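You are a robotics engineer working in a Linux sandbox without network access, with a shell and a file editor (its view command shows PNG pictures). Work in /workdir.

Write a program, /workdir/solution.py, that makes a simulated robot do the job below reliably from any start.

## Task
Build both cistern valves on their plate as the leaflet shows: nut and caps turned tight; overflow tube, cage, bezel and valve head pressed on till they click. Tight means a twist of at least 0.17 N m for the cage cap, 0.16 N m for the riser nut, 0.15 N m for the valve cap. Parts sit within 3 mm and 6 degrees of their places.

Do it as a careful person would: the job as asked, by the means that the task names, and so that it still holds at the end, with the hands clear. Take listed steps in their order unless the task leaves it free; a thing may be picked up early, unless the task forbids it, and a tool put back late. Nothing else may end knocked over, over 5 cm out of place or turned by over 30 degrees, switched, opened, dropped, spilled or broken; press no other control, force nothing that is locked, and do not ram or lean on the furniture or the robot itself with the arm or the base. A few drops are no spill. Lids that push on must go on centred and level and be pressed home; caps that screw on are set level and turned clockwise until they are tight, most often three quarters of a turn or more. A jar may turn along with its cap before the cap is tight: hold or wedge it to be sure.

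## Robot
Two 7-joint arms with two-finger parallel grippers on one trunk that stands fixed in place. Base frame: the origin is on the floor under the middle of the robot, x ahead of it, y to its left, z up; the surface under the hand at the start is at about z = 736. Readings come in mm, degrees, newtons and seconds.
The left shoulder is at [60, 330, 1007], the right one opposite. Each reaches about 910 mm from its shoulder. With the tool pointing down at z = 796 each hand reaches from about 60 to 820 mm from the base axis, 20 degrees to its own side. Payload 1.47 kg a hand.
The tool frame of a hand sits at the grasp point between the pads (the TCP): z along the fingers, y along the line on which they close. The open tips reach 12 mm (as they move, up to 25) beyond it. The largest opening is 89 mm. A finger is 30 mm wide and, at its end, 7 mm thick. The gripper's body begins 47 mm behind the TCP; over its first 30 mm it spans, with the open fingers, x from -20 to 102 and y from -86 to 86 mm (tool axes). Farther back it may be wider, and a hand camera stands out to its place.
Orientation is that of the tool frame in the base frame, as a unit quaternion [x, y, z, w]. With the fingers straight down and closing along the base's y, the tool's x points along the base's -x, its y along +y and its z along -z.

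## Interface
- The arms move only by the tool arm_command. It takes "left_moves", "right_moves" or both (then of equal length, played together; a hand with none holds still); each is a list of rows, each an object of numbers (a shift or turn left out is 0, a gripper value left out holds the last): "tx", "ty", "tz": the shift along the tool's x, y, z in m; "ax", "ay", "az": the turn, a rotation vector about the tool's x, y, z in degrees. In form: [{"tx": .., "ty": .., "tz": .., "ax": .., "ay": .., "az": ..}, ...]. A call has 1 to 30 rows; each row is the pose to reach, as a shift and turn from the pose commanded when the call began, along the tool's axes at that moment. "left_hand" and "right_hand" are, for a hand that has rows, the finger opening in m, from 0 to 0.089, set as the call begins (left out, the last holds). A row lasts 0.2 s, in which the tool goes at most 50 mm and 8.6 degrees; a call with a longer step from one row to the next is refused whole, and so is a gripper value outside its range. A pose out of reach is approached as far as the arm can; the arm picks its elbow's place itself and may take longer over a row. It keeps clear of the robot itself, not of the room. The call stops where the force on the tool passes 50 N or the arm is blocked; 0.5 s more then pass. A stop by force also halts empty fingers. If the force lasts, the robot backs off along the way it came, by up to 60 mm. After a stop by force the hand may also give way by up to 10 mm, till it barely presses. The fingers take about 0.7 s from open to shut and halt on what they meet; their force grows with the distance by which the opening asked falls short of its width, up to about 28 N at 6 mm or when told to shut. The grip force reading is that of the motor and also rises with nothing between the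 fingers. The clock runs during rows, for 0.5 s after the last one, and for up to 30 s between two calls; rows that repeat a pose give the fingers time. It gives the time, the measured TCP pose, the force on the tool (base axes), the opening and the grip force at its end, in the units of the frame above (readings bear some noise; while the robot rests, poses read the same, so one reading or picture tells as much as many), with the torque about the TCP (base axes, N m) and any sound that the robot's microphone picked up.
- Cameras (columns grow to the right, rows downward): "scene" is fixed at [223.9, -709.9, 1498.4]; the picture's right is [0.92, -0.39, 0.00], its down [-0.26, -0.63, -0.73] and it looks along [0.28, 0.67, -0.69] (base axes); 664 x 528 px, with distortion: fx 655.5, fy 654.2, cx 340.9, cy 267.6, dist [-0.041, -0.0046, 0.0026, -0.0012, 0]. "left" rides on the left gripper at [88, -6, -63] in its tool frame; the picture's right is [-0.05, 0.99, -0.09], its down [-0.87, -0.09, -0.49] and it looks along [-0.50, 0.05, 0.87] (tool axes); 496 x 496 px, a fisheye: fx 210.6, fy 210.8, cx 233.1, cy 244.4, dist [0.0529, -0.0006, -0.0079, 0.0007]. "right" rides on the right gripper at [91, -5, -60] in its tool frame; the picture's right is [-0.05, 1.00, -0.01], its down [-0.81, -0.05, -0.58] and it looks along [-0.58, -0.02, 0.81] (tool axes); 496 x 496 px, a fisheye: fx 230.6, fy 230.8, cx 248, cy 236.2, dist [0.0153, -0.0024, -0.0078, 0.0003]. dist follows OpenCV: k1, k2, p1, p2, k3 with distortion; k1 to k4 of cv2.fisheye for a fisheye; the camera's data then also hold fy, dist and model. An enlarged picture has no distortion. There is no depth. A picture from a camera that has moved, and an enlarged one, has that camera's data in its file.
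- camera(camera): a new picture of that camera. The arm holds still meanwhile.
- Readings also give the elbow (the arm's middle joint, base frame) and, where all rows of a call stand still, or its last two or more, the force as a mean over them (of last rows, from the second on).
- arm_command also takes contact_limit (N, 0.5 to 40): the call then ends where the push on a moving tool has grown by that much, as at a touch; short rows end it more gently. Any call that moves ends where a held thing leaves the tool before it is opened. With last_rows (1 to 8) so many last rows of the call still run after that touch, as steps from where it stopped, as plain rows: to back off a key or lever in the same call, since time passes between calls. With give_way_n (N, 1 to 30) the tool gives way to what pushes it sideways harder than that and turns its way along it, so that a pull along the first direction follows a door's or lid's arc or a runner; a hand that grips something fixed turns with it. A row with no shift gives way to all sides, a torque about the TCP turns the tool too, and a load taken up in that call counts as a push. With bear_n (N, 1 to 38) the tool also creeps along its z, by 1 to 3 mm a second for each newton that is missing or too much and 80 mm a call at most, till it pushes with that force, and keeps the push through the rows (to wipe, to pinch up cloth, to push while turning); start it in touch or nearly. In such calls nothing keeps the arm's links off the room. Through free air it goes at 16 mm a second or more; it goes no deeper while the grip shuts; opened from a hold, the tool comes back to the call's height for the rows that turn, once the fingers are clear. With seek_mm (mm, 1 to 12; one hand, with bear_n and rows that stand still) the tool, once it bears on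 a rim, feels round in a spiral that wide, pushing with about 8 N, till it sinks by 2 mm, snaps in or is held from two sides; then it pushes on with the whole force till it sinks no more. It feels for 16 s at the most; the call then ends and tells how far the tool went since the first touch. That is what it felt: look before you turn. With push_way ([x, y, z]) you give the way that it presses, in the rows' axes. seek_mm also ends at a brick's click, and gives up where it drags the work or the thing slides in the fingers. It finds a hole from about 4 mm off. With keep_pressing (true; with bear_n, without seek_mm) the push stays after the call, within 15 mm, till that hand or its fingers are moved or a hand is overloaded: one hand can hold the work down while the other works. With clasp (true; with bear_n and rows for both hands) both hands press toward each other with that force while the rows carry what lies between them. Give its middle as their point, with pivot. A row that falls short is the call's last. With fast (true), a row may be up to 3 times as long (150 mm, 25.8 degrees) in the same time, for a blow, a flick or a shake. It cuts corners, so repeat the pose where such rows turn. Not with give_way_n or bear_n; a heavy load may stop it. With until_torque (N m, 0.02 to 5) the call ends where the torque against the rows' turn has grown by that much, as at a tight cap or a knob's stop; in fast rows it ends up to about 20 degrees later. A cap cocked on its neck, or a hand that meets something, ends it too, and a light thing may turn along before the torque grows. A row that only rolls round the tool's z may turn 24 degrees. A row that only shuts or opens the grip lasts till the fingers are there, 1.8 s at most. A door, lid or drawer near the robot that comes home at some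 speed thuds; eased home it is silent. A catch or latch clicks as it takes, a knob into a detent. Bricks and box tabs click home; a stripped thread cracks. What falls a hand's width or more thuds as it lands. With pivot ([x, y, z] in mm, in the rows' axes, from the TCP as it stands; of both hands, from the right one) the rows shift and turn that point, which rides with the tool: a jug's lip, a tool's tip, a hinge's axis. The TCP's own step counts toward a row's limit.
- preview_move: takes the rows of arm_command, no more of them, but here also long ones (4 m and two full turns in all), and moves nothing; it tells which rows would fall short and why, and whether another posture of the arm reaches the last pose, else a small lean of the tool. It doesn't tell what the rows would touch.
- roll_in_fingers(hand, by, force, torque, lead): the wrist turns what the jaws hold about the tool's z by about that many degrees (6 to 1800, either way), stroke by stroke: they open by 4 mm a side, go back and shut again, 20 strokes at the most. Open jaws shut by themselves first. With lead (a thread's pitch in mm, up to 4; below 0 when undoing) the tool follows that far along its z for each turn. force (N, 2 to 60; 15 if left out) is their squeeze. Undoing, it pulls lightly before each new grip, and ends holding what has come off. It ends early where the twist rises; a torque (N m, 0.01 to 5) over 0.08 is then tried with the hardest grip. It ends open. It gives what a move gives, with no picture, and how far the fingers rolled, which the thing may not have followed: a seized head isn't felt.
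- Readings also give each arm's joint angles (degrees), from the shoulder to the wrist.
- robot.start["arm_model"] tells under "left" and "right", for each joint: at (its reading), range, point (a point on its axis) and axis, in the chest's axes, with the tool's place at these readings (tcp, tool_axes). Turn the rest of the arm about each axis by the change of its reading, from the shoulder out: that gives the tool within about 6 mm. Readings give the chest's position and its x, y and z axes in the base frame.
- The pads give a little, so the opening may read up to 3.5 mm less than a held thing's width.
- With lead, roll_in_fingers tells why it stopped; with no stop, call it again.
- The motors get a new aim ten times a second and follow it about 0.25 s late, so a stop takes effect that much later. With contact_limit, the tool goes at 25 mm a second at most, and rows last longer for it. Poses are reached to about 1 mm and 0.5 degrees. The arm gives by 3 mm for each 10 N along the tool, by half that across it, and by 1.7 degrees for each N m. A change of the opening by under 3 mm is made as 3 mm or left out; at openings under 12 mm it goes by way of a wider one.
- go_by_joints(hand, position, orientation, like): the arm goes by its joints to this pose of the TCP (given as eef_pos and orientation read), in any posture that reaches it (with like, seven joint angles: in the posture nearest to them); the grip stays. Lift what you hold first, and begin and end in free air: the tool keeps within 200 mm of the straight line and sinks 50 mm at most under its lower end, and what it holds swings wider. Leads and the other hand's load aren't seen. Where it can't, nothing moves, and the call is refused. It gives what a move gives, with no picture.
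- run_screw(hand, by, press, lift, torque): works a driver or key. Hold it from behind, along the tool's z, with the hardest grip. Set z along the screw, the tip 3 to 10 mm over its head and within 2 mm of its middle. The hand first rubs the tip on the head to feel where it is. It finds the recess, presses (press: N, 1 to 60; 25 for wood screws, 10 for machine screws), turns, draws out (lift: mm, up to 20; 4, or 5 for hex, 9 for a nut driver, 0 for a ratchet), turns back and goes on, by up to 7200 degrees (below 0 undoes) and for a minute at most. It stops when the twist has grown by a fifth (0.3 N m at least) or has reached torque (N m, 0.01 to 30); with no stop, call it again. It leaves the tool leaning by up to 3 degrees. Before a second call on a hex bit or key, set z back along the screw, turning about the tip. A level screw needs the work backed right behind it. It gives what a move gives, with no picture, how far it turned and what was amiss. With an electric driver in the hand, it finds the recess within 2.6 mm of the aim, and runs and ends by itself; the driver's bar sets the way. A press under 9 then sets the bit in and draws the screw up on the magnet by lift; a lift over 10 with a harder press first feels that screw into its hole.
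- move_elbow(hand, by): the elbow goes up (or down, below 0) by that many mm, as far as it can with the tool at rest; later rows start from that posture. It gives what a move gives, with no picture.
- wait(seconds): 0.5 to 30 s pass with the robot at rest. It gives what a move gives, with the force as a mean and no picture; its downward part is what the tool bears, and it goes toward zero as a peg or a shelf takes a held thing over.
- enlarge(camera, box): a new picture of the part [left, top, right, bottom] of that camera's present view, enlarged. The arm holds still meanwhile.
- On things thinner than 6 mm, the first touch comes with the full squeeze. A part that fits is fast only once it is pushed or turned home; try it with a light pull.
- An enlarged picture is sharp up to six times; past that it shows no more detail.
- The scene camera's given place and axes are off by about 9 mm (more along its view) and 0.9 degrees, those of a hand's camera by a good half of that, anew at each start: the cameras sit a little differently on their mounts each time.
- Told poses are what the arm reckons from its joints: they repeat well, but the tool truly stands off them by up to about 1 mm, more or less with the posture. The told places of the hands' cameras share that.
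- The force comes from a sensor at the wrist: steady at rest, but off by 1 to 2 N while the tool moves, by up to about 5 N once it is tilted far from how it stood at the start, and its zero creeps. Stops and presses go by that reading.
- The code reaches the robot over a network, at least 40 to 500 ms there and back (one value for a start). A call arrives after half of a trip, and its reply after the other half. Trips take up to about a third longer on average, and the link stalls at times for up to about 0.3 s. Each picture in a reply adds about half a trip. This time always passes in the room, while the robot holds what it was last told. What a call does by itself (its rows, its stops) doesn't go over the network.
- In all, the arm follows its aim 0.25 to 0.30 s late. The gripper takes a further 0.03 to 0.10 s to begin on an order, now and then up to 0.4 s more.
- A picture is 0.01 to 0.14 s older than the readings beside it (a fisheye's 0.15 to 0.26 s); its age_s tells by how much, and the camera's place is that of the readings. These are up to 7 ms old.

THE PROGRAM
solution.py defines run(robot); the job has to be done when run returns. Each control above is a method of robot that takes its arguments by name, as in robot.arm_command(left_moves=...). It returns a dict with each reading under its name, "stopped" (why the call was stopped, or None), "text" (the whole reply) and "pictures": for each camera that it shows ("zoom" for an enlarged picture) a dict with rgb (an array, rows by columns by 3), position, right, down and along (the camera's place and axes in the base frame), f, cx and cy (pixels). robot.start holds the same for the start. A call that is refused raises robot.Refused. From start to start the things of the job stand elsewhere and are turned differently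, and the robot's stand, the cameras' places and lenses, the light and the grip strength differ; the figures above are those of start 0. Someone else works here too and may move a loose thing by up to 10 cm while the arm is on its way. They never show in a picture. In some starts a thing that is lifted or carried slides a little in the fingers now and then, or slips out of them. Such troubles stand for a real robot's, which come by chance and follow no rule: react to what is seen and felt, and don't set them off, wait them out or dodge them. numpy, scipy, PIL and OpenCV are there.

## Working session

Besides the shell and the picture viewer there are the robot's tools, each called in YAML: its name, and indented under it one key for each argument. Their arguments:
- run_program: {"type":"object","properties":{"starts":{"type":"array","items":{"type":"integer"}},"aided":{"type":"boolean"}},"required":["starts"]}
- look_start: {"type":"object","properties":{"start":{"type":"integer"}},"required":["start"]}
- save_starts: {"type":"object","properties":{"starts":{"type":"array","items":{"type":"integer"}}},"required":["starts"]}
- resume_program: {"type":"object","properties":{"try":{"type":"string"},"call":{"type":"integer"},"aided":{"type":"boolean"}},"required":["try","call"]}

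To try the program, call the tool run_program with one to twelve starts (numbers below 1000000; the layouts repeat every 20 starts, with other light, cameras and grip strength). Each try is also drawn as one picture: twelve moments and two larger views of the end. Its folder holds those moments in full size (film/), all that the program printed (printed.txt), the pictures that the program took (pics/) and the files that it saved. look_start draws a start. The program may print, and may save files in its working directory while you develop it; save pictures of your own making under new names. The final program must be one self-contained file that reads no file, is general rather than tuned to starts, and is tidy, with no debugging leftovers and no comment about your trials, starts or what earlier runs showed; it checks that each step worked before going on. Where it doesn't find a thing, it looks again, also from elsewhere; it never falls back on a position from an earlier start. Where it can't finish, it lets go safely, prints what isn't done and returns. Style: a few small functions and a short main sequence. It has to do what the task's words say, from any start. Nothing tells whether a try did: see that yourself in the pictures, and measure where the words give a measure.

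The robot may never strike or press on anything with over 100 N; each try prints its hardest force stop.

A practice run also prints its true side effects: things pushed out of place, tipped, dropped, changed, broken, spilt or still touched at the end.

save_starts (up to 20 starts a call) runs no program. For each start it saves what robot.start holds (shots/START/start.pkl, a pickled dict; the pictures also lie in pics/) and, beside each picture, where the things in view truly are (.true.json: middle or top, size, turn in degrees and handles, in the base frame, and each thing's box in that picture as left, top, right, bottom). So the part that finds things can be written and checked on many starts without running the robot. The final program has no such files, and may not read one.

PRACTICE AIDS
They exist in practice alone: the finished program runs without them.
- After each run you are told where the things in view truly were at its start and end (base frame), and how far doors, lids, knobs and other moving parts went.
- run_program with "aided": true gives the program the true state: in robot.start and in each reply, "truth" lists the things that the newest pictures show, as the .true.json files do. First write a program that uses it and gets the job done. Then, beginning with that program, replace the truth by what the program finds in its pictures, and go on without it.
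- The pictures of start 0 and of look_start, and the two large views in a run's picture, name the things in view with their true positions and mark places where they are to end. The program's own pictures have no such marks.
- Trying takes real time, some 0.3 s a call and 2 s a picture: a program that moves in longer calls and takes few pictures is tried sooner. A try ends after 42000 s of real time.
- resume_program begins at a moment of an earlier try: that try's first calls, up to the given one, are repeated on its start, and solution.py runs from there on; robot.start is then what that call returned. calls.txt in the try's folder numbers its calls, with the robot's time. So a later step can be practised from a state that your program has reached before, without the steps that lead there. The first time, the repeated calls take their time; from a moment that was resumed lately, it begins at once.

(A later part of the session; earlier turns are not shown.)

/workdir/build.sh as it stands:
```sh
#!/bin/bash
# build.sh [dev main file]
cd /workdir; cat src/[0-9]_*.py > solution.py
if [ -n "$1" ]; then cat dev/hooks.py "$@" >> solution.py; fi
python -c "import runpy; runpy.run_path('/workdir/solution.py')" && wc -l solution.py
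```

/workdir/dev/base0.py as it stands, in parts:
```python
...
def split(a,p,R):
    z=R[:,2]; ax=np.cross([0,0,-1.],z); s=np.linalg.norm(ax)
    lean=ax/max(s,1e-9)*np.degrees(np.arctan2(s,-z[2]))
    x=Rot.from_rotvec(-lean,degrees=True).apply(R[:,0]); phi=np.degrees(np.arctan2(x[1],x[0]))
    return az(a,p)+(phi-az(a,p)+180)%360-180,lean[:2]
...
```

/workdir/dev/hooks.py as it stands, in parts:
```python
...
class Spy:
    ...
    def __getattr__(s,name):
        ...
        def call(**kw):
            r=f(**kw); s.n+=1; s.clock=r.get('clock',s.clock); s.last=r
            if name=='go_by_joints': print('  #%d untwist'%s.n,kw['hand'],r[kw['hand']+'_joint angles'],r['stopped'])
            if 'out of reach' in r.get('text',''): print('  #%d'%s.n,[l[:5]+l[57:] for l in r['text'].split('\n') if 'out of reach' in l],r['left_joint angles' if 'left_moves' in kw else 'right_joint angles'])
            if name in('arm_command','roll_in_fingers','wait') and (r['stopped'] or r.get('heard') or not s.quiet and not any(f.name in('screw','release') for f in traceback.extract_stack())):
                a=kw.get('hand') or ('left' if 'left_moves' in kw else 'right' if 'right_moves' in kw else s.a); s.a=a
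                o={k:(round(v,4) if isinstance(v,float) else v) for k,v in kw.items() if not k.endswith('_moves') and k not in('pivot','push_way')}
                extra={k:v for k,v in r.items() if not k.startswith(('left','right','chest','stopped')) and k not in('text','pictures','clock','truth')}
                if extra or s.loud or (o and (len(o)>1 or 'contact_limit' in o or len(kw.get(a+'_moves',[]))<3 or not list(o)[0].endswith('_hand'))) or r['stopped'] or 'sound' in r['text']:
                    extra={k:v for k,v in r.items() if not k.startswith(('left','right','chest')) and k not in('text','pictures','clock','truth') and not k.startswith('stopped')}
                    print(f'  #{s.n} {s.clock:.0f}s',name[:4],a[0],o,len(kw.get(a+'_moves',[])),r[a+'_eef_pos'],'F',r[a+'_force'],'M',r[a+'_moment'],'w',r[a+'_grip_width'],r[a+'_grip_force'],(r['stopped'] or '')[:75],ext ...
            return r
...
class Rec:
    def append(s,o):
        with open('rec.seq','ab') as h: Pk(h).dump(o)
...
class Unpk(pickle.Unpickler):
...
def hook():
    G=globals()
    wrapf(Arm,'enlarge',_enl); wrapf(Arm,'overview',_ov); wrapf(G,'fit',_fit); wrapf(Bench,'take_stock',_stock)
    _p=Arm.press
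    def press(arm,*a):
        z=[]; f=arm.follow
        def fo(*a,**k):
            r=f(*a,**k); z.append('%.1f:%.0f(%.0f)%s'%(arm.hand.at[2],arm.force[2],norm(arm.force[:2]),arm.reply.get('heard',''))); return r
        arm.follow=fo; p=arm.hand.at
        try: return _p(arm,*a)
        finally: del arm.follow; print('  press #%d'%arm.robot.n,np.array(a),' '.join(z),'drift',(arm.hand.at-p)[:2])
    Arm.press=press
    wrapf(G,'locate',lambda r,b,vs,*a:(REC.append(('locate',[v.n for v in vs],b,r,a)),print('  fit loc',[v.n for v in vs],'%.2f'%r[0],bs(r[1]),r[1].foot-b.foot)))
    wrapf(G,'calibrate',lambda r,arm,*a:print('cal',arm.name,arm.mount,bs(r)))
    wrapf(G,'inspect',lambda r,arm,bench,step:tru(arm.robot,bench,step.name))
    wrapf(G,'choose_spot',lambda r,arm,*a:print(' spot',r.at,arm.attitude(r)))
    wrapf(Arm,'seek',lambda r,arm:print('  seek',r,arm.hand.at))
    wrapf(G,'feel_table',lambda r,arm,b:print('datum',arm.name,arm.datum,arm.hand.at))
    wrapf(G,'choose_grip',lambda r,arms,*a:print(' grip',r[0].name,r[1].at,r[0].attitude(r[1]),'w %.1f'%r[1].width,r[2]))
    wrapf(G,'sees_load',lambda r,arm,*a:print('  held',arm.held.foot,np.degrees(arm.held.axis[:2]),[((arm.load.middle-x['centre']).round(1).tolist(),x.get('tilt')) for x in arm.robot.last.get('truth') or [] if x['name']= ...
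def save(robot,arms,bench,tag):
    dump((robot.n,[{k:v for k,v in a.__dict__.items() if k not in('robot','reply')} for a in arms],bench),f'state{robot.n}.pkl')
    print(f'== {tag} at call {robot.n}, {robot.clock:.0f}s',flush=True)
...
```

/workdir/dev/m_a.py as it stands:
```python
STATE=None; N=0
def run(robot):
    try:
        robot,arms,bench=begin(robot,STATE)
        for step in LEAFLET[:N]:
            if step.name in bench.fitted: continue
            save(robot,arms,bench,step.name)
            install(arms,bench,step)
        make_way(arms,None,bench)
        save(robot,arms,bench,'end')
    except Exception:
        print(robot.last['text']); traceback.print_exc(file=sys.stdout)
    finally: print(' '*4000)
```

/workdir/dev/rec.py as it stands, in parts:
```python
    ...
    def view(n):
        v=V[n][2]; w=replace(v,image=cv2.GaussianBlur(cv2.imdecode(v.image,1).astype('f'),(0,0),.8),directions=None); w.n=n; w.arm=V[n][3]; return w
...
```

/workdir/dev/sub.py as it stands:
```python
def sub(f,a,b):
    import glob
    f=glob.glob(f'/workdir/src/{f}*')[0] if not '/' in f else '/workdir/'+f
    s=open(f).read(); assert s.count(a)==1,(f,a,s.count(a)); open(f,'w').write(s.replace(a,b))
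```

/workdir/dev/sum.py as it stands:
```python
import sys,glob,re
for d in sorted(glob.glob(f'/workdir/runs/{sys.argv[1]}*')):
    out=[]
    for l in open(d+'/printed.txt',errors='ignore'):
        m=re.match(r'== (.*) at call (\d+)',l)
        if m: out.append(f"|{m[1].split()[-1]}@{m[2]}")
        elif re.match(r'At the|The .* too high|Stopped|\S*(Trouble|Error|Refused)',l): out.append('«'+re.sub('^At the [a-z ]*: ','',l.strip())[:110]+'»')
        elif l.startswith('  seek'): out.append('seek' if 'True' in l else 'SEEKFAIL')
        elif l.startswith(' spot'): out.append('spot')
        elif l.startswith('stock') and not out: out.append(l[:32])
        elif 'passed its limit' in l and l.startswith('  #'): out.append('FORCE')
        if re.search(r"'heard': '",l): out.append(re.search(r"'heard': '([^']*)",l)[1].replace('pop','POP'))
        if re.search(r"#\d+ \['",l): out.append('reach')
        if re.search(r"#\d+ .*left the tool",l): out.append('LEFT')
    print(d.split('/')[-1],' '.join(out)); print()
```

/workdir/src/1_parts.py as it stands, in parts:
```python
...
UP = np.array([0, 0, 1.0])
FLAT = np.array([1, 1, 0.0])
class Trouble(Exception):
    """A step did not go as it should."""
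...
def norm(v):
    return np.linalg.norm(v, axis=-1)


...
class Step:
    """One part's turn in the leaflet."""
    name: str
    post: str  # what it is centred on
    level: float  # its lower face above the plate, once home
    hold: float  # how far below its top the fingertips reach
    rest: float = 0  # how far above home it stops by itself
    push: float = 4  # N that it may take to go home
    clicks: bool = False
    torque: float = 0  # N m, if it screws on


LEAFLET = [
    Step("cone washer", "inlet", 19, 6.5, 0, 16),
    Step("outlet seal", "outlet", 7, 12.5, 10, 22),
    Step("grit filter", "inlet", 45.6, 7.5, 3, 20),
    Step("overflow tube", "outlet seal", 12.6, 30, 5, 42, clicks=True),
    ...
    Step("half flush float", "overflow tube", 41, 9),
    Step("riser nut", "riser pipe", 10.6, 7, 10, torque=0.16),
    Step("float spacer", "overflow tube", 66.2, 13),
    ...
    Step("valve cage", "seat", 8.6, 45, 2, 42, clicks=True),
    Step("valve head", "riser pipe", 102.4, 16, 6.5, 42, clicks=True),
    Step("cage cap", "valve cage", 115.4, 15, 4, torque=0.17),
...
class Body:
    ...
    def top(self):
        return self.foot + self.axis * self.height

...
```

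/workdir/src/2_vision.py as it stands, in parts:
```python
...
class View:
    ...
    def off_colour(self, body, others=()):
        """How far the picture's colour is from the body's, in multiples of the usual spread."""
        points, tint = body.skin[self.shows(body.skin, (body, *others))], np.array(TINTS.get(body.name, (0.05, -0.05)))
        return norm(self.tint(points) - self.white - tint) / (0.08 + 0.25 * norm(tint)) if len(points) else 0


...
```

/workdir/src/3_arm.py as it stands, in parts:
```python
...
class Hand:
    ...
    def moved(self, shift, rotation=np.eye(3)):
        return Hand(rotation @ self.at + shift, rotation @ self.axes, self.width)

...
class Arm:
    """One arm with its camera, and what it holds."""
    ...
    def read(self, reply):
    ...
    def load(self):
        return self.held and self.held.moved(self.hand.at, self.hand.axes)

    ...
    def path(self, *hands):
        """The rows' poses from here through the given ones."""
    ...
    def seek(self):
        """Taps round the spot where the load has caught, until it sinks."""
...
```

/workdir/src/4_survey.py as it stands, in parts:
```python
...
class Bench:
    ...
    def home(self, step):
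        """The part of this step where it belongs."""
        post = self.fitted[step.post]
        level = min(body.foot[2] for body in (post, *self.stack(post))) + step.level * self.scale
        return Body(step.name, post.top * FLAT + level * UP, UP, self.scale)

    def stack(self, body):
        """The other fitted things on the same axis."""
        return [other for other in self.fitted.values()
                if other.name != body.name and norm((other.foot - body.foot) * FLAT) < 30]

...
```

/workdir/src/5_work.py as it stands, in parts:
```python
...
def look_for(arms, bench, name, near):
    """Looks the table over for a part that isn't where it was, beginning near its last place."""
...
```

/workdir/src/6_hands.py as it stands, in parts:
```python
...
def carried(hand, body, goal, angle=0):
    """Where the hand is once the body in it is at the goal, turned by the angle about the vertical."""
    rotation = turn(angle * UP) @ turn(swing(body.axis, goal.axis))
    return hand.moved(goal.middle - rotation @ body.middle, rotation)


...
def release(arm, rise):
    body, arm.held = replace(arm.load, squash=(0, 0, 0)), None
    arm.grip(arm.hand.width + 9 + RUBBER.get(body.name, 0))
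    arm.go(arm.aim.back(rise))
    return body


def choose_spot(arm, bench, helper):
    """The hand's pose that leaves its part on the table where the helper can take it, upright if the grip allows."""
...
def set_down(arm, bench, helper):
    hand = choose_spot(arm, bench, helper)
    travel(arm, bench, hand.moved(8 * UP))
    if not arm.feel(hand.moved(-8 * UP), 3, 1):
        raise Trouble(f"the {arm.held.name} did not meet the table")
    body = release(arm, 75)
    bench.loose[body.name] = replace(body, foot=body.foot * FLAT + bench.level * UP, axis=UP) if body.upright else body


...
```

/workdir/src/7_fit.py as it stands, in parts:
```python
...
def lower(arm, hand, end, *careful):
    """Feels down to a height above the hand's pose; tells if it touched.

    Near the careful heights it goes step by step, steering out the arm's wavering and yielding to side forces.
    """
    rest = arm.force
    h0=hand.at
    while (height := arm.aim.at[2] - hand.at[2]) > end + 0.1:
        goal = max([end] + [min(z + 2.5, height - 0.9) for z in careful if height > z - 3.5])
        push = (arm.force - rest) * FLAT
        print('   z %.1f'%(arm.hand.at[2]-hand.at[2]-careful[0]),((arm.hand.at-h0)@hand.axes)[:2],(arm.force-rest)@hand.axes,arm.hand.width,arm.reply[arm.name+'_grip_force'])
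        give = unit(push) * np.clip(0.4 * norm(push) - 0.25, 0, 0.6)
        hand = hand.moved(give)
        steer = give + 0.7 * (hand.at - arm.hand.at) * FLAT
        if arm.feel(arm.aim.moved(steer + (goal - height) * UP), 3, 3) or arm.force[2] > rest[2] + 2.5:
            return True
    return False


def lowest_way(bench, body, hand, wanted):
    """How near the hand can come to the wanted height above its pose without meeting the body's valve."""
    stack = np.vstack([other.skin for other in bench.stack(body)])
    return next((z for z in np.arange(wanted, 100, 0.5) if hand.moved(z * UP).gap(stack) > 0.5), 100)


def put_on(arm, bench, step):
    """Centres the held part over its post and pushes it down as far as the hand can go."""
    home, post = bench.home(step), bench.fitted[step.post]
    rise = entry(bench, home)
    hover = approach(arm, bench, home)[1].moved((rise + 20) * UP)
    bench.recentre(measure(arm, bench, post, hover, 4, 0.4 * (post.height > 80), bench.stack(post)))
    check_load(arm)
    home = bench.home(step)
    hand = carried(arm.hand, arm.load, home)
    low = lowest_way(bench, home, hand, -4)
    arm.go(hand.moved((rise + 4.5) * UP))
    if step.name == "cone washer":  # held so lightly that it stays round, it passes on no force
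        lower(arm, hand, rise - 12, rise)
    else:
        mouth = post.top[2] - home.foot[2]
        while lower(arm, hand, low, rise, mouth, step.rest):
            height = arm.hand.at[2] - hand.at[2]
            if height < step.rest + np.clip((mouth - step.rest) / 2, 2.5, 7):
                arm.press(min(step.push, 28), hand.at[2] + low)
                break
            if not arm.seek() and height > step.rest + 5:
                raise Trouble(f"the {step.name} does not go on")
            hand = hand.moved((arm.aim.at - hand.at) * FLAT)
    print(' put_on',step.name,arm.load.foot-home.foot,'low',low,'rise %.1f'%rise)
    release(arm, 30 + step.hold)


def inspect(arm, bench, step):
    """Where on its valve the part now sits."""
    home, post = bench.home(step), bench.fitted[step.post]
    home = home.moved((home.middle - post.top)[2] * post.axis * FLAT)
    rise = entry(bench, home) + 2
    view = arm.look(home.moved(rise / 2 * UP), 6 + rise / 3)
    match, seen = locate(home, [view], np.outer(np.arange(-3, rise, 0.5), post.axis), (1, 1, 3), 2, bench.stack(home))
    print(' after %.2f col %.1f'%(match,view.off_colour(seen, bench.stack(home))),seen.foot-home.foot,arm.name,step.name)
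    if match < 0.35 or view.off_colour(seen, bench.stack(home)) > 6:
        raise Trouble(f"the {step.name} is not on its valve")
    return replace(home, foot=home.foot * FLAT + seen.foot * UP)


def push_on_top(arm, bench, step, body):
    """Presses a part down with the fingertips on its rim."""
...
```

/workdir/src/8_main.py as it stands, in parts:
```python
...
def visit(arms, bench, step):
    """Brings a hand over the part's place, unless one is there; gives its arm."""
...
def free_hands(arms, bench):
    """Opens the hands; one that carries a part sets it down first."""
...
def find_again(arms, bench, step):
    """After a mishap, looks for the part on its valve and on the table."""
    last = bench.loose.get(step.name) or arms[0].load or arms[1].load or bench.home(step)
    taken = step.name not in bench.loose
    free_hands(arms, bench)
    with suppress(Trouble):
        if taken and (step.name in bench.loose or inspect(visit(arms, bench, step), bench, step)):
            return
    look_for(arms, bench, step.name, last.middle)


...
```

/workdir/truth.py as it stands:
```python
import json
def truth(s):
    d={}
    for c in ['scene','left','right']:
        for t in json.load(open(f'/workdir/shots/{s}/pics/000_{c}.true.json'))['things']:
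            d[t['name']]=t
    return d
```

View /tmp/r.png

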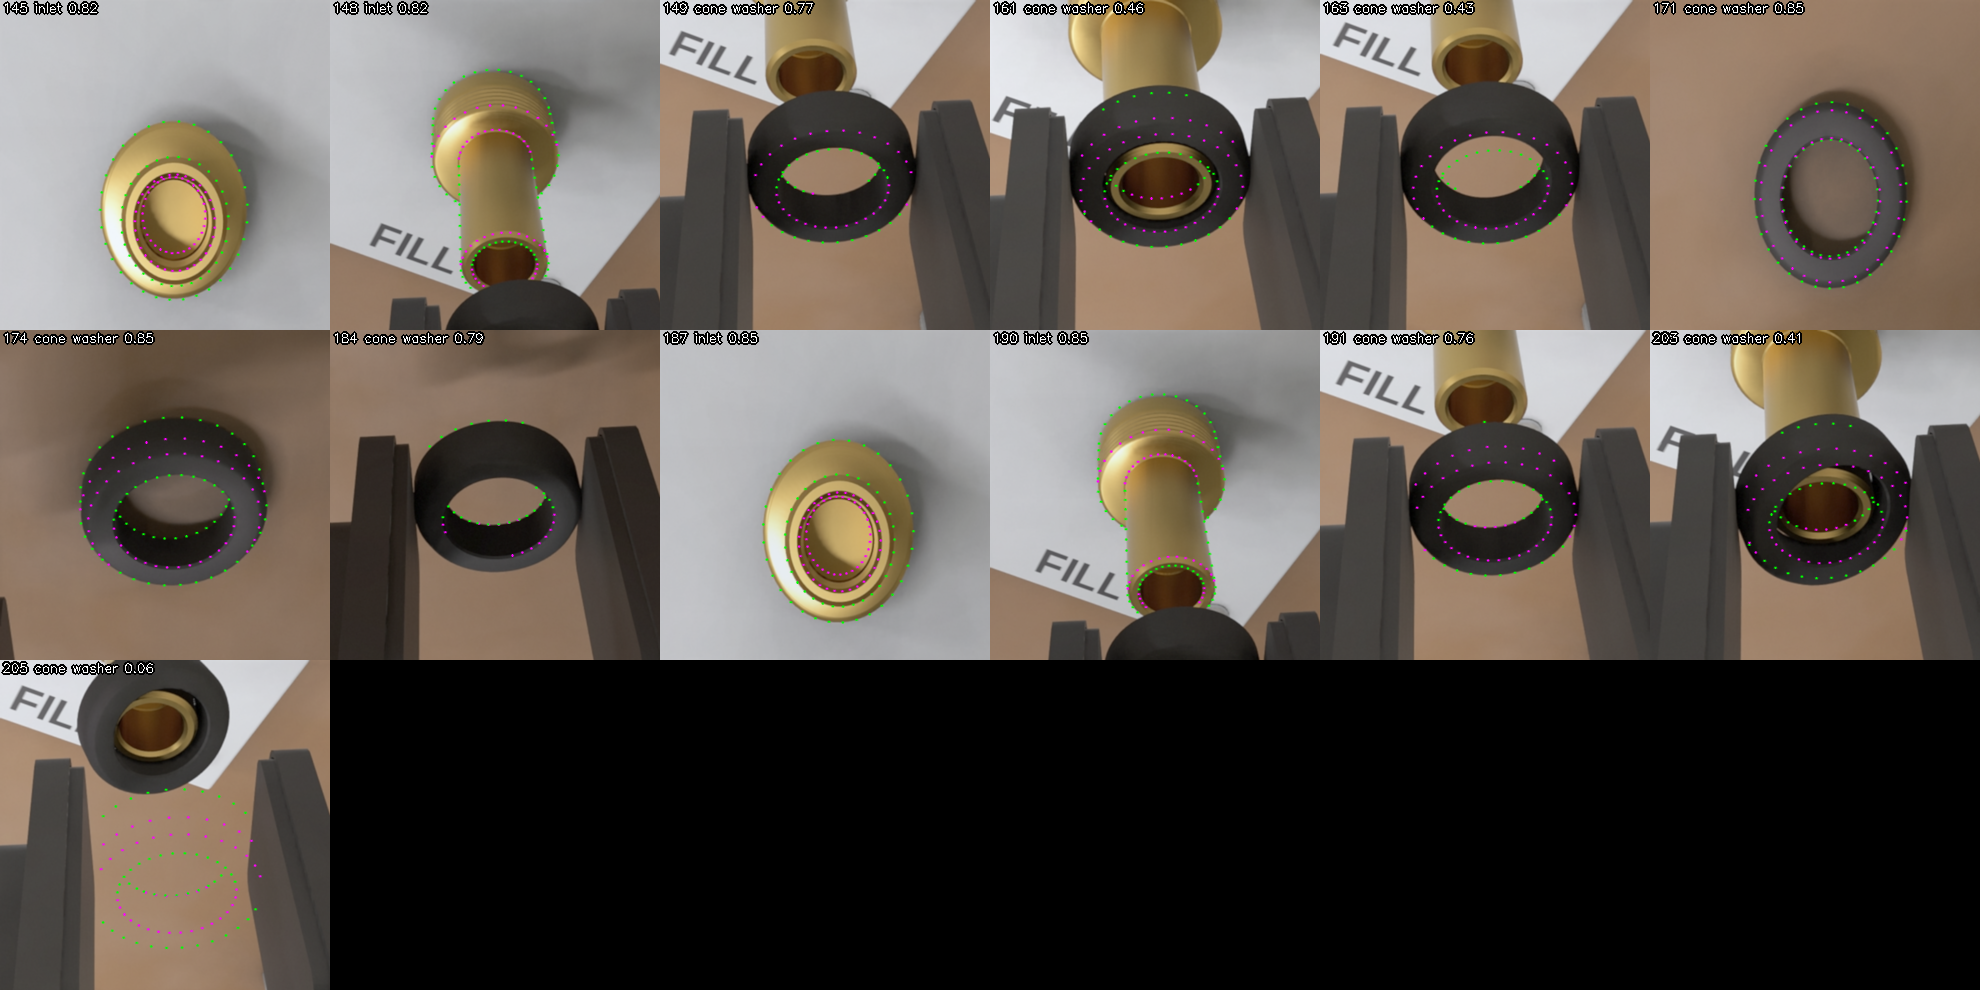

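```bash
cd /workdir; for s in 0 3 4; do echo "#### $s"; sed '/== diaphragm/,$d' runs/044_start$s/printed.txt | grep -E "^==|press #[0-9]+ \[ *[1-9][0-9]\.|put_on" | grep -B1 -A1 press | grep -v "^--" | cut -c1-330; done
```

```text
#### 0
== outlet seal at call 403, 510s
  press #518 [ 22.   783.52] 795.0:3(0) 793.3:3(1) 792.3:3(0) 790.4:3(1) 789.0:3(1) 788.5:7(0) 787.1:7(0) 785.8:7(1) 784.1:10(1) 784.1:9(1) 784.2:10(1) 784.2:11(1) 784.2:15(4) 784.2:16(2) 784.2:14(1) 784.1:17(1) 784.1:16(1) 784.1:17(1) 784.1:17(1) 784.1:23(2) 784.2:1(1) drift [-0.5  0. ]
 put_on outlet seal [ 0.1  -0.11 -3.32] low -4.0 rise 8.8
== grit filter at call 523, 673s
  press #606 [ 20.   824.83] 832.9:4(0) 832.5:6(1) 831.4:6(1) 830.9:9(2) 829.3:9(1) 827.9:10(2) 827.2:13(3) 827.2:18(5) 827.2:21(6) 827.2:-1(4) drift [-0.8 -0.7]
 put_on grit filter [ 0.71  0.66 -1.14] low -3.5 rise 10.6
== overflow tube at call 609, 772s
  press #654 [ 28.   852.99] 864.7:3(1) 864.3:6(3) 864.1:7(3) 863.8:10(4) 855.5:2(1) 855.4:5(1) 855.3:8(1) 855.3:9(2) 855.3:12(3) 855.1:14(3) 854.4:17(5)snap 854.4:0(1) drift [-1.1 -0.8]
 put_on overflow tube [-0.44 -0.55 -2.59] low -4.0 rise 11.1
== valve cage at call 1134, 1507s
  press #1198 [ 28.   845.28] 852.4:4(1) 852.4:7(1) 852.3:11(3) 852.3:14(3) 852.2:16(3) 852.1:20(3) 852.1:22(3) 851.7:24(3) 847.9:22(2)snap 847.9:-0(3) drift [-0.4  0. ]
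 put_on valve cage [ 1.13 -0.52 -1.38] low -4.0 rise 103.7
== valve head at call 1203, 1614s
  press #1245 [ 28.   878.78] 890.4:4(0) 890.3:6(0) 890.0:9(1) 889.7:10(1) 889.0:13(1) 888.4:15(1) 888.1:17(2) 884.6:15(1)snap 884.7:0(2) drift [-0.5  0.3]
 put_on valve head [ 0.26 -0.68  1.92] low -4.0 rise 13.6
 put_on cage cap [-0.26  0.04  4.  ] low -4.0 rise 10.1
  press #1316 [ 36.   813.15] 820.1:3(1) 820.0:10(3) 820.0:16(5) 819.9:16(1) 820.1:18(2) 819.9:22(2) 819.8:27(4)snap 820.0:1(1) drift [-0.3  0. ]
#### 3
== outlet seal at call 139, 242s
  press #164 [ 22.   777.78] 783.3:3(2) 782.3:4(1) 780.8:4(1) 778.2:4(1) 777.9:-1(1) drift [-0.3 -0.6]
 put_on outlet seal [-0.65 -0.37 -3.88] low -4.0 rise 9.7
== grit filter at call 169, 292s
  press #307 [ 20.  824.6] 835.0:4(2) 835.0:7(4) 834.3:9(4) 832.8:10(4) 832.4:12(3) 830.7:11(1) 828.8:12(1) 828.8:15(3) 828.8:18(3) 828.5:20(3) 828.4:0(0) drift [ 0.5 -0.3]
 put_on grit filter [-0.23 -0.03 -0.2 ] low -4.0 rise 11.6
== overflow tube at call 310, 490s
  press #354 [ 28.   855.61] 860.1:4(1) 860.0:8(3) 860.0:12(3) 859.9:14(3) 858.9:16(4)snap 859.5:3(1) drift [ 1.  -0.8]
 put_on overflow tube [ 1.49 -1.01 -0.11] low -4.0 rise 12.2
== valve cage at call 756, 1315s
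  press #814 [ 28.   844.69] 850.9:4(2) 850.9:8(1) 850.8:9(1) 850.8:13(2) 850.8:16(3) 850.7:20(3) 850.5:23(4) 848.1:22(1) 845.9:22(2) 845.9:23(1) 845.4:24(1) 845.2:24(1) 842.8:21(2) 843.1:0(2) drift [0.3 0.4]
 put_on valve cage [ 1.41 -0.23 -5.59] low -4.0 rise 114.3
  press #832 [ 46.   894.58] 900.4:4(2) 900.3:7(2) 900.0:10(2) 899.5:12(4) 898.7:15(4) 899.2:18(3) 899.2:22(4) 899.0:24(4) 895.4:22(4)snap 899.0:4(3) drift [-0.3 -2.1]
== valve head at call 835, 1460s
  press #1096 [ 28.   882.94] 897.8:3(1) 897.2:6(1) 896.7:7(2) 896.1:9(2) 892.9:7(1) 892.7:11(2) 892.5:13(3) 892.0:15(3) 891.6:18(4) 891.3:20(5) 890.9:23(5) 886.6:20(3)snap 886.8:1(1) drift [-0.1  0.5]
 put_on valve head [ 0.19 -0.69 -0.14] low -4.0 rise 15.0
#### 4
== outlet seal at call 136, 204s
  press #185 [ 22.   792.02] 800.3:2(0) 798.3:2(0) 796.7:3(0) 795.6:4(1) 793.9:5(0) 791.7:5(0) 791.7:1(1) drift [ 0.5 -0.3]
 put_on outlet seal [ 0.77 -0.51 -4.32] low -4.0 rise 9.0
== grit filter at call 190, 284s
  press #249 [ 20.  837.7] 845.4:4(3) 845.3:7(4) 845.1:9(4) 844.1:10(4) 843.3:11(4) 840.9:10(3) 840.4:13(3) 840.4:17(5) 840.3:19(5) 840.2:21(4) 840.0:0(3) drift [-0.3  0.1]
 put_on grit filter [0.82 0.18 0.3 ] low -2.0 rise 10.9
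== overflow tube at call 252, 367s
  press #293 [ 28.   863.28] 869.3:4(1) 869.2:8(2) 869.2:10(2) 869.1:13(2) 869.1:17(3) 869.0:20(3) 867.9:23(4)snap 868.1:1(0) drift [ 0.3 -0.2]
 put_on overflow tube [ 1.15 -0.44  0.82] low -4.0 rise 11.4
== valve cage at call 663, 1044s
  press #712 [ 28.   854.55] 859.8:3(0) 859.7:6(1) 859.7:9(1) 859.7:12(1) 859.6:15(2) 859.6:18(4) 859.5:20(4) 859.5:21(2) 859.5:24(4) 859.4:26(3) 858.9:28(2) 852.3:22(1)snap 852.3:-0(3) drift [ 0.1 -0.3]
 put_on valve cage [ 0.41  0.56 -6.25] low -4.0 rise 106.7
== valve head at call 719, 1143s
  press #751 [ 28.   890.46] 904.7:2(0) 904.6:3(0) 903.5:6(0) 900.9:4(0) 900.8:6(0) 900.2:8(1) 899.7:10(2) 899.3:12(1) 898.8:15(2) 898.3:16(1) 894.5:14(1)snap 894.5:-1(1) drift [-0.4  0.4]
 put_on valve head [-0.41  0.46  0.04] low -4.0 rise 14.0
```

```bash
cd /workdir; python - <<'EOF'
import sys; sys.path.insert(0,'dev')
from sub import sub
s=open('src/7_fit.py').read()
s='\n'.join(l for l in s.split('\n') if "print('   z %.1f'" not in l and l!='    h0=hand.at')
a=s.index('    if step.name == "cone washer"'); b=s.index('def inspect')
s=s[:a]+'''    mouth = post.top[2] - home.foot[2] - step.neck * bench.scale
    while lower(arm, hand, low, rise, mouth, step.rest):
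        height = arm.hand.at[2] - hand.at[2]
        if is_washer or height < step.rest + np.clip((mouth - step.rest) / 2, 2.5, 7):
            arm.press(min(step.push, 28), hand.at[2] + low)
            break
        if not arm.seek():
            raise Trouble(f"the {step.name} does not go on")
        hand = hand.moved((arm.aim.at - hand.at) * FLAT)
    print(' put_on',step.name,arm.load.foot-home.foot,'low',low,'rise %.1f'%rise)
    release(arm, 30 + step.hold)
    if is_washer:
        push_on_top(arm, bench, step, home.moved(rise * UP))


'''+s[b:]
open('src/7_fit.py','w').write(s)
sub('7_','''    home = bench.home(step)
    hand = carried(arm.hand, arm.load, home)
    low = lowest_way(bench, home, hand, -4)
''','''    home, post = bench.home(step), bench.fitted[step.post]
    hand = carried(arm.hand, arm.load, home)
    is_washer = step.name == "cone washer"  # which drags on the inlet while it is squeezed
    low = lowest_way(bench, home, hand, rise - 12 if is_washer else -4)
''')
sub('7_','''    if match < 0.35 or view.off_colour(seen, bench.stack(home)) > 6:''','''    if match - 0.03 * view.off_colour(seen, bench.stack(home)) ** 2 < 0.33:''')
sub('1_','''    torque: float = 0  # N m, if it screws on
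''','''    torque: float = 0  # N m, if it screws on
    neck: float = 0  # how far up inside it the bore narrows to its post
''')
sub('1_','Step("cone washer", "inlet", 19, 6.5, 0, 16)','Step("cone washer", "inlet", 19, 6.5, 0, 10)')
sub('1_','45.6, 7.5, 3, 20','45.6, 7.5, 7, 36')
sub('1_','torque=0.16)','torque=0.16, neck=19.6)')
sub('1_','102.4, 16, 6.5, 42','102.4, 16, 10.5, 42')
sub('6_','''    hand = choose_spot(arm, bench, helper)
''','''    hand = choose_spot(arm, bench, helper)
    hand = hand.moved(max(0, bench.level - hand.lowest) * UP)
''')
sub('8_','''    last = bench.loose.get(step.name) or arms[0].load or arms[1].load or bench.home(step)
    taken = step.name not in bench.loose
    free_hands(arms, bench)
    with suppress(Trouble):
        if taken and (step.name in bench.loose or inspect(visit(arms, bench, step), bench, step)):
            return
    look_for(arms, bench, step.name, last.middle)
''','''    home, taken = bench.home(step), step.name not in bench.loose
    last = bench.loose.get(step.name) or arms[0].load or arms[1].load or home
    free_hands(arms, bench)
    if taken and step.name in bench.loose:
        return
    with suppress(Trouble):
        if norm((last.foot - home.foot) * FLAT) < 25 and inspect(visit(arms, bench, step), bench, step):
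            bench.loose.pop(step.name, None)
            return
    look_for(arms, bench, step.name, last.middle)
''')
sub('dev/hooks.py',"if extra or s.loud or (o and (len(o)>1 or 'contact_limit' in o or len(kw.get(a+'_moves',[]))<3 or not list(o)[0].endswith('_hand'))) or r['stopped'] or 'sound' in r['text']:","if extra or s.loud or (o and 'contact_limit' not in o and len(kw.get(a+'_moves',[]))<2) or r['stopped'] or 'sound' in r['text']:")
sub('dev/hooks.py',"    Arm.press=press\n","""    Arm.press=press
    _l=lower
    def low(arm,hand,*a):
        z=[]; f=arm.follow; F=arm.force
        def fo(*a,**k):
            r=f(*a,**k); e=arm.hand.at-hand.at; z.append('%.1f<%.1f>%.0f(%.0f)'%(e[2],norm(e[:2]),(arm.force-F)[2],norm((arm.force-F)[:2]))); return r
        arm.follow=fo
        try: return _l(arm,hand,*a)
        finally: del arm.follow; print('  lower #%d'%arm.robot.n,np.array(a),' '.join(z).replace('-0(','0(').replace('0(0)',''),'end',((arm.hand.at-hand.at)@hand.axes)[:2])
    G['lower']=low
""")
sub('dev/m_a.py','N=0','N=19')
EOF
./build.sh dev/m_a.py; python - <<'EOF'
from truth import truth
import numpy as np
for s in range(20):
    t=truth(s); print(s,[(k.split()[-1],[int(x) for x in t[k]['centre'][:2]]) for k in ('overflow tube','valve cage') if k in t],end='; ')
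EOF
grep -h "^cal right" runs/*/printed.txt -H | sed 's/printed.txt:cal right.*outlet//; s/ax.*s/s/; s/runs.//' | sort -t_ -k2,2 -u | tr '\n' ';'
```

```text
1599 solution.py
0 [('tube', [595, 94]), ('cage', [611, 493])]; 1 [('tube', [332, 98]), ('cage', [777, 219])]; 2 [('tube', [396, 75]), ('cage', [466, 343])]; 3 [('tube', [542, 134]), ('cage', [516, 468])]; 4 [('tube', [367, 139]), ('cage', [459, 361])]; 5 [('tube', [644, -188]), ('cage', [611, 259])]; 6 [('tube', [357, 254]), ('cage', [842, 349])]; 7 [('tube', [719, 49]), ('cage', [756, 207])]; 8 [('tube', [687, 66]), ('cage', [741, 411])]; 9 [('tube', [517, 385]), ('cage', [615, 542])]; 10 [('tube', [376, 282]), ('cage', [709, 197])]; 11 [('tube', [505, 31]), ('cage', [889, 180])]; 12 [('tube', [295, 492]), ('cage', [605, 340])]; 13 [('tube', [672, 97]), ('cage', [715, 470])]; 14 [('tube', [442, 260]), ('cage', [512, 429])]; 15 [('tube', [441, 459]), ('cage', [849, 507])]; 16 [('tube', [855, 237]), ('cage', [710, 194])]; 17 [('tube', [629, 321]), ('cage', [509, 373])]; 18 [('tube', [439, 69]), ('cage', [506, 315])]; 19 [('tube', [474, 229]), ('cage', [291, 533])]; 042_start0/ [487.74 106.77 750.04] s0.954;044_start0/ [487.74 106.78 749.74] s0.961;047_start0/ [487.74 106.78 751.2 ] s0.962;014_start1/ [511.79  19.63 741.64] s0.996;017_start1/ [511.8   19.45 741.74] s0.995;011_start1/ [511.82  19.55 741.64] s0.997;012_start1/ [512.01  19.48 741.54] s0.998;014_start10/ [468.38 -62.59 750.  ] s0.973;017_start19/ [479.45 134.26 758.84] s0.955;014_start19/ [479.63 134.14 758.74] s0.954;014_start2/ [486.16 221.41 752.54] s1.074;017_start2/ [486.21 221.29 752.64] s1.074;047_start3/ [464.08 131.43 751.2 ] s1.058;044_start3/ [464.19 131.35 742.64] s1.059;042_start3/ [464.24 131.36 742.74] s1.051;042_start4/ [490.07  99.13 757.34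] s0.939;044_start4/ [491.44 100.03 757.04] s0.989;042_start5/ [514.56  -4.47 750.  ] s1.067;042_start6/ [551.21 139.75 755.94] s1.066;
```

run_program:
  starts: [2,5,6,7]
  aided: true

```text
start 2: the program ran to its end; ended at 1412 s after 1106 calls; force stops 0; side effects: none; picture: runs/050_start2/film.png
truly, at the start (base frame, mm): outlet seal middle [776.0, -154.0, 749.0], turned 63.0 degrees; half flush float middle [437.0, 480.0, 753.0], turned -18.0 degrees; float spacer middle [637.0, -34.0, 749.0], turned 69.0 degrees; full flush float middle [521.0, 504.0, 749.0], turned 180.0 degrees; ring button middle [574.0, 16.0, 752.0], turned -93.0 degrees; centre button middle [263.0, 596.0, 754.0], turned -42.0 degrees; cone washer middle [363.0, 148.0, 744.0], turned 123.0 degrees; grit filter middle [532.0, -264.0, 751.0], turned -140.0 degrees; riser pipe middle [543.0, -207.0, 788.0], turned -82.0 degrees; float stop middle [592.0, 277.0, 747.0], turned 110.0 degrees; fill float middle [410.0, -114.0, 761.0], turned -115.0 degrees; diaphragm middle [340.0, 222.0, 748.0], turned 13.0 degrees; overflow tube middle [396.0, 75.0, 757.0], turned 176.0 degrees; valve cage middle [466.0, 343.0, 782.0], turned -99.0 degrees; cage cap middle [646.0, 91.0, 753.0], turned 46.0 degrees; button bezel middle [526.0, -123.0, 755.0], turned -17.0 degrees
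truly, at the end (base frame, mm): outlet seal middle [487.0, 221.0, 768.0], turned 108.0 degrees; half flush float middle [488.0, 222.0, 809.0], turned -78.0 degrees; float spacer middle [488.0, 222.0, 832.0], turned 100.0 degrees; full flush float middle [487.0, 221.0, 850.0], turned 135.0 degrees; ring button middle [574.0, 16.0, 752.0], turned -93.0 degrees; centre button middle [263.0, 596.0, 754.0], turned -42.0 degrees; cone washer middle [500.0, 87.0, 775.0], turned 137.0 degrees; grit filter middle [501.0, 87.0, 811.0], turned 10.0 degrees; riser pipe middle [500.0, 86.0, 828.0], turned -51.0 degrees; float stop middle [499.0, 86.0, 795.0], turned 62.0 degrees; fill float middle [500.0, 86.0, 824.0], turned -100.0 degrees; diaphragm middle [340.0, 222.0, 748.0], turned 13.0 degrees; overflow tube middle [487.0, 221.0, 821.0], turned 74.0 degrees; valve cage middle [466.0, 343.0, 782.0], turned -99.0 degrees; cage cap middle [646.0, 91.0, 753.0], turned 46.0 degrees; button bezel middle [526.0, -123.0, 755.0], turned -17.0 degrees

start 5: the program ran to its end; ended at 2053 s after 1726 calls; force stops 0; side effects: the hand isn't clear of fill diaphragm; picture: runs/050_start5/film.png
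truly, at the start (base frame, mm): outlet seal middle [533.0, 129.0, 752.0], turned -153.0 degrees; half flush float middle [397.0, 85.0, 756.0], turned 148.0 degrees; float spacer middle [541.0, 370.0, 752.0], turned -80.0 degrees; full flush float middle [375.0, -247.0, 752.0], turned 143.0 degrees; ring button middle [492.0, 261.0, 755.0], turned 78.0 degrees; centre button middle [732.0, 258.0, 757.0], turned 27.0 degrees; cone washer middle [336.0, -113.0, 747.0], turned 177.0 degrees; grit filter middle [641.0, -75.0, 754.0], turned 11.0 degrees; riser pipe middle [378.0, 0.0, 791.0], turned 64.0 degrees; float stop middle [394.0, -303.0, 750.0], turned 3.0 degrees; fill float middle [459.0, -252.0, 765.0], turned -107.0 degrees; diaphragm middle [368.0, -520.0, 751.0], turned -155.0 degrees; overflow tube middle [644.0, -188.0, 761.0], turned -21.0 degrees; valve cage middle [611.0, 259.0, 779.0], turned 96.0 degrees; cage cap middle [617.0, -454.0, 756.0], turned 152.0 degrees; button bezel middle [341.0, 240.0, 758.0], turned 8.0 degrees
truly, at the end (base frame, mm): outlet seal middle [515.0, -3.0, 771.0], turned -94.0 degrees; half flush float middle [514.0, -3.0, 812.0], turned 122.0 degrees; float spacer middle [514.0, -3.0, 835.0], turned -109.0 degrees; full flush float middle [514.0, -3.0, 853.0], turned 169.0 degrees; ring button middle [492.0, 261.0, 755.0], turned 78.0 degrees; centre button middle [732.0, 258.0, 757.0], turned 27.0 degrees; cone washer middle [508.0, -137.0, 778.0], turned -163.0 degrees; grit filter middle [508.0, -137.0, 814.0], turned -29.0 degrees; riser pipe middle [508.0, -138.0, 831.0], turned 34.0 degrees; float stop middle [508.0, -138.0, 798.0], turned -55.0 degrees; fill float middle [508.0, -138.0, 827.0], turned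 -17.0 degrees; diaphragm middle [368.0, -520.0, 751.0], turned -156.0 degrees; overflow tube middle [515.0, -3.0, 824.0], turned -34.0 degrees; valve cage middle [514.0, -3.0, 827.0], turned -28.0 degrees; cage cap middle [514.0, -3.0, 891.0], turned 39.0 degrees; button bezel middle [341.0, 240.0, 758.0], turned 8.0 degrees

start 6: the program ran to its end; ended at 964 s after 679 calls; force stops 0; side effects: none; picture: runs/050_start6/film.png
truly, at the start (base frame, mm): outlet seal middle [649.0, 81.0, 752.0], turned 80.0 degrees; half flush float middle [339.0, 466.0, 756.0], turned -56.0 degrees; float spacer middle [433.0, -242.0, 752.0], turned 44.0 degrees; full flush float middle [468.0, 250.0, 752.0], turned -99.0 degrees; ring button middle [498.0, 327.0, 755.0], turned 92.0 degrees; centre button middle [375.0, 168.0, 757.0], turned 9.0 degrees; cone washer middle [517.0, -160.0, 747.0], turned -20.0 degrees; grit filter middle [355.0, -12.0, 754.0], turned -117.0 degrees; riser pipe middle [458.0, 80.0, 791.0], turned 164.0 degrees; float stop middle [646.0, -15.0, 750.0], turned -160.0 degrees; fill float middle [502.0, -306.0, 765.0], turned -179.0 degrees; diaphragm middle [566.0, 468.0, 751.0], turned 113.0 degrees; overflow tube middle [357.0, 254.0, 761.0], turned -160.0 degrees; valve cage middle [842.0, 349.0, 779.0], turned -24.0 degrees; cage cap middle [356.0, 360.0, 756.0], turned -159.0 degrees; button bezel middle [675.0, 174.0, 758.0], turned 44.0 degrees
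truly, at the end (base frame, mm): outlet seal middle [552.0, 140.0, 771.0], turned 61.0 degrees; half flush float middle [552.0, 141.0, 812.0], turned -86.0 degrees; float spacer middle [433.0, -242.0, 752.0], turned 44.0 degrees; full flush float middle [468.0, 250.0, 752.0], turned -99.0 degrees; ring button middle [498.0, 327.0, 755.0], turned 92.0 degrees; centre button middle [375.0, 168.0, 757.0], turned 9.0 degrees; cone washer middle [549.0, 6.0, 778.0], turned 3.0 degrees; grit filter middle [549.0, 7.0, 814.0], turned -88.0 degrees; riser pipe middle [549.0, 6.0, 831.0], turned 148.0 degrees; float stop middle [646.0, -15.0, 750.0], turned -160.0 degrees; fill float middle [502.0, -306.0, 765.0], turned -179.0 degrees; diaphragm middle [566.0, 468.0, 751.0], turned 113.0 degrees; overflow tube middle [552.0, 140.0, 823.0], turned 26.0 degrees; valve cage middle [842.0, 349.0, 779.0], turned -24.0 degrees; cage cap middle [356.0, 360.0, 756.0], turned -159.0 degrees; button bezel middle [675.0, 174.0, 758.0], turned 44.0 degrees

start 7: the program ran to its end; ended at 2119 s after 1510 calls; force stops 0; side effects: fill head on the floor; picture: runs/050_start7/film.png
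truly, at the start (base frame, mm): outlet seal middle [395.0, 400.0, 740.0], turned 55.0 degrees; half flush float middle [360.0, 116.0, 744.0], turned 1.0 degrees; float spacer middle [348.0, -565.0, 740.0], turned 172.0 degrees; full flush float middle [641.0, 251.0, 740.0], turned 135.0 degrees; ring button middle [426.0, 212.0, 743.0], turned -61.0 degrees; centre button middle [326.0, 224.0, 745.0], turned -158.0 degrees; cone washer middle [632.0, -124.0, 735.0], turned 83.0 degrees; grit filter middle [438.0, -74.0, 742.0], turned 109.0 degrees; riser pipe middle [586.0, -201.0, 779.0], turned -1.0 degrees; float stop middle [320.0, -141.0, 738.0], turned -40.0 degrees; fill float middle [376.0, -243.0, 752.0], turned 51.0 degrees; diaphragm middle [548.0, -477.0, 739.0], turned -166.0 degrees; overflow tube middle [719.0, 49.0, 749.0], turned 118.0 degrees; valve cage middle [756.0, 207.0, 766.0], turned -64.0 degrees; cage cap middle [550.0, -296.0, 744.0], turned -137.0 degrees; button bezel middle [433.0, 7.0, 747.0], turned 86.0 degrees
truly, at the end (base frame, mm): outlet seal middle [511.0, -20.0, 759.0], turned -5.0 degrees; half flush float middle [511.0, -20.0, 800.0], turned 1.0 degrees; float spacer middle [511.0, -20.0, 823.0], turned -69.0 degrees; full flush float middle [511.0, -20.0, 842.0], turned -120.0 degrees; ring button middle [426.0, 212.0, 743.0], turned -61.0 degrees; centre button middle [326.0, 224.0, 745.0], turned -158.0 degrees; cone washer middle [497.0, -155.0, 766.0], turned 32.0 degrees; grit filter middle [497.0, -155.0, 802.0], turned 94.0 degrees; riser pipe middle [497.0, -155.0, 819.0], turned 14.0 degrees; float stop middle [496.0, -155.0, 786.0], turned -100.0 degrees; fill float middle [497.0, -155.0, 815.0], turned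 132.0 degrees; diaphragm middle [548.0, -477.0, 739.0], turned -166.0 degrees; overflow tube middle [511.0, -20.0, 812.0], turned 79.0 degrees; valve cage middle [510.0, -21.0, 815.0], turned 90.0 degrees; cage cap middle [550.0, -296.0, 744.0], turned -137.0 degrees; button bezel middle [433.0, 7.0, 747.0], turned 86.0 degrees
```

```bash
cd /workdir; python dev/sum.py 050
```

```text
050_start2 stock 19 level 739.1 scale 1.080 |washer@125 «the cone washer has slipped.» |seal@230 spot |filter@316 |tube@374 spot snap |pipe@440 |float@487 |nut@533 |spacer@767 «the fingers missed the float spacer.» |stop@844 |float@883 |float@926 |cage@968 «the valve cage is not where it was.» «the valve cage is not where it was.» «the valve cage is not where it was.» «the valve cage is not where it was.» «the valve cage is not where it was.» «the valve cage is not where it was.» «the valve cage is not where it was.» «<run_path>.Trouble: the valve cage could not be fitted»

050_start5 stock 19 level 739.2 scale 1.074 |washer@124 «the cone washer has slipped.» |seal@223 LEFT LEFT |filter@277 |tube@332 spot spot snap |pipe@417 |float@462 |nut@505 |spacer@776 |stop@825 |float@867 |float@909 |cage@952 spot seek seek snap LEFT |head@1064 snap |cap@1113 thud LEFT «the right arm was stopped on its way.» POP «a snap fit came loose.» snap POP «a snap fit came loose.» snap POP «a snap fit came loose.» snap POP «a snap fit came loose.» «the cage cap is nowhere to be seen.» snap |diaphragm@1431 «the fingers missed the diaphragm.» «the fingers missed the diaphragm.» «the fingers missed the diaphragm.» «the fingers missed the diaphragm.» «the fingers missed the diaphragm.» «the fingers missed the diaphragm.» «the fingers missed the diaphragm.» «<run_path>.Trouble: the diaphragm could not be fitted»

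050_start6 stock 19 level 739.2 scale 1.073 |washer@125 |seal@182 |filter@233 |tube@288 spot seek snap |pipe@358 |float@408 |nut@449 reach «The riser nut sits too high.» LEFT «the riser nut has slipped.» spot LEFT «the right arm was stopped on its way.» «the riser nut is not where it was.» «the riser nut is not where it was.» «the riser nut is not where it was.» «the riser nut is not where it was.» «the riser nut is not where it was.» «<run_path>.Trouble: the riser nut could not be fitted»

050_start7 stock 19 level 739.1 scale 1.083 |washer@129 LEFT LEFT |seal@189 LEFT LEFT |filter@251 |tube@299 spot snap |pipe@375 |float@422 |nut@466 |spacer@916 |stop@962 |float@1002 |float@1050 |cage@1095 LEFT «the left arm did not get where it should.» «the left arm did not get where it should.» spot spot snap |head@1249 thud LEFT thud, thud «the valve head has slipped.» «the valve head is not where it was.» «the valve head is not where it was.» «the valve head is not where it was.» «the valve head is not where it was.» «the valve head is nowhere to be seen.» «the valve head is not where it was.» «<run_path>.Trouble: the valve head could not be fitted»
```

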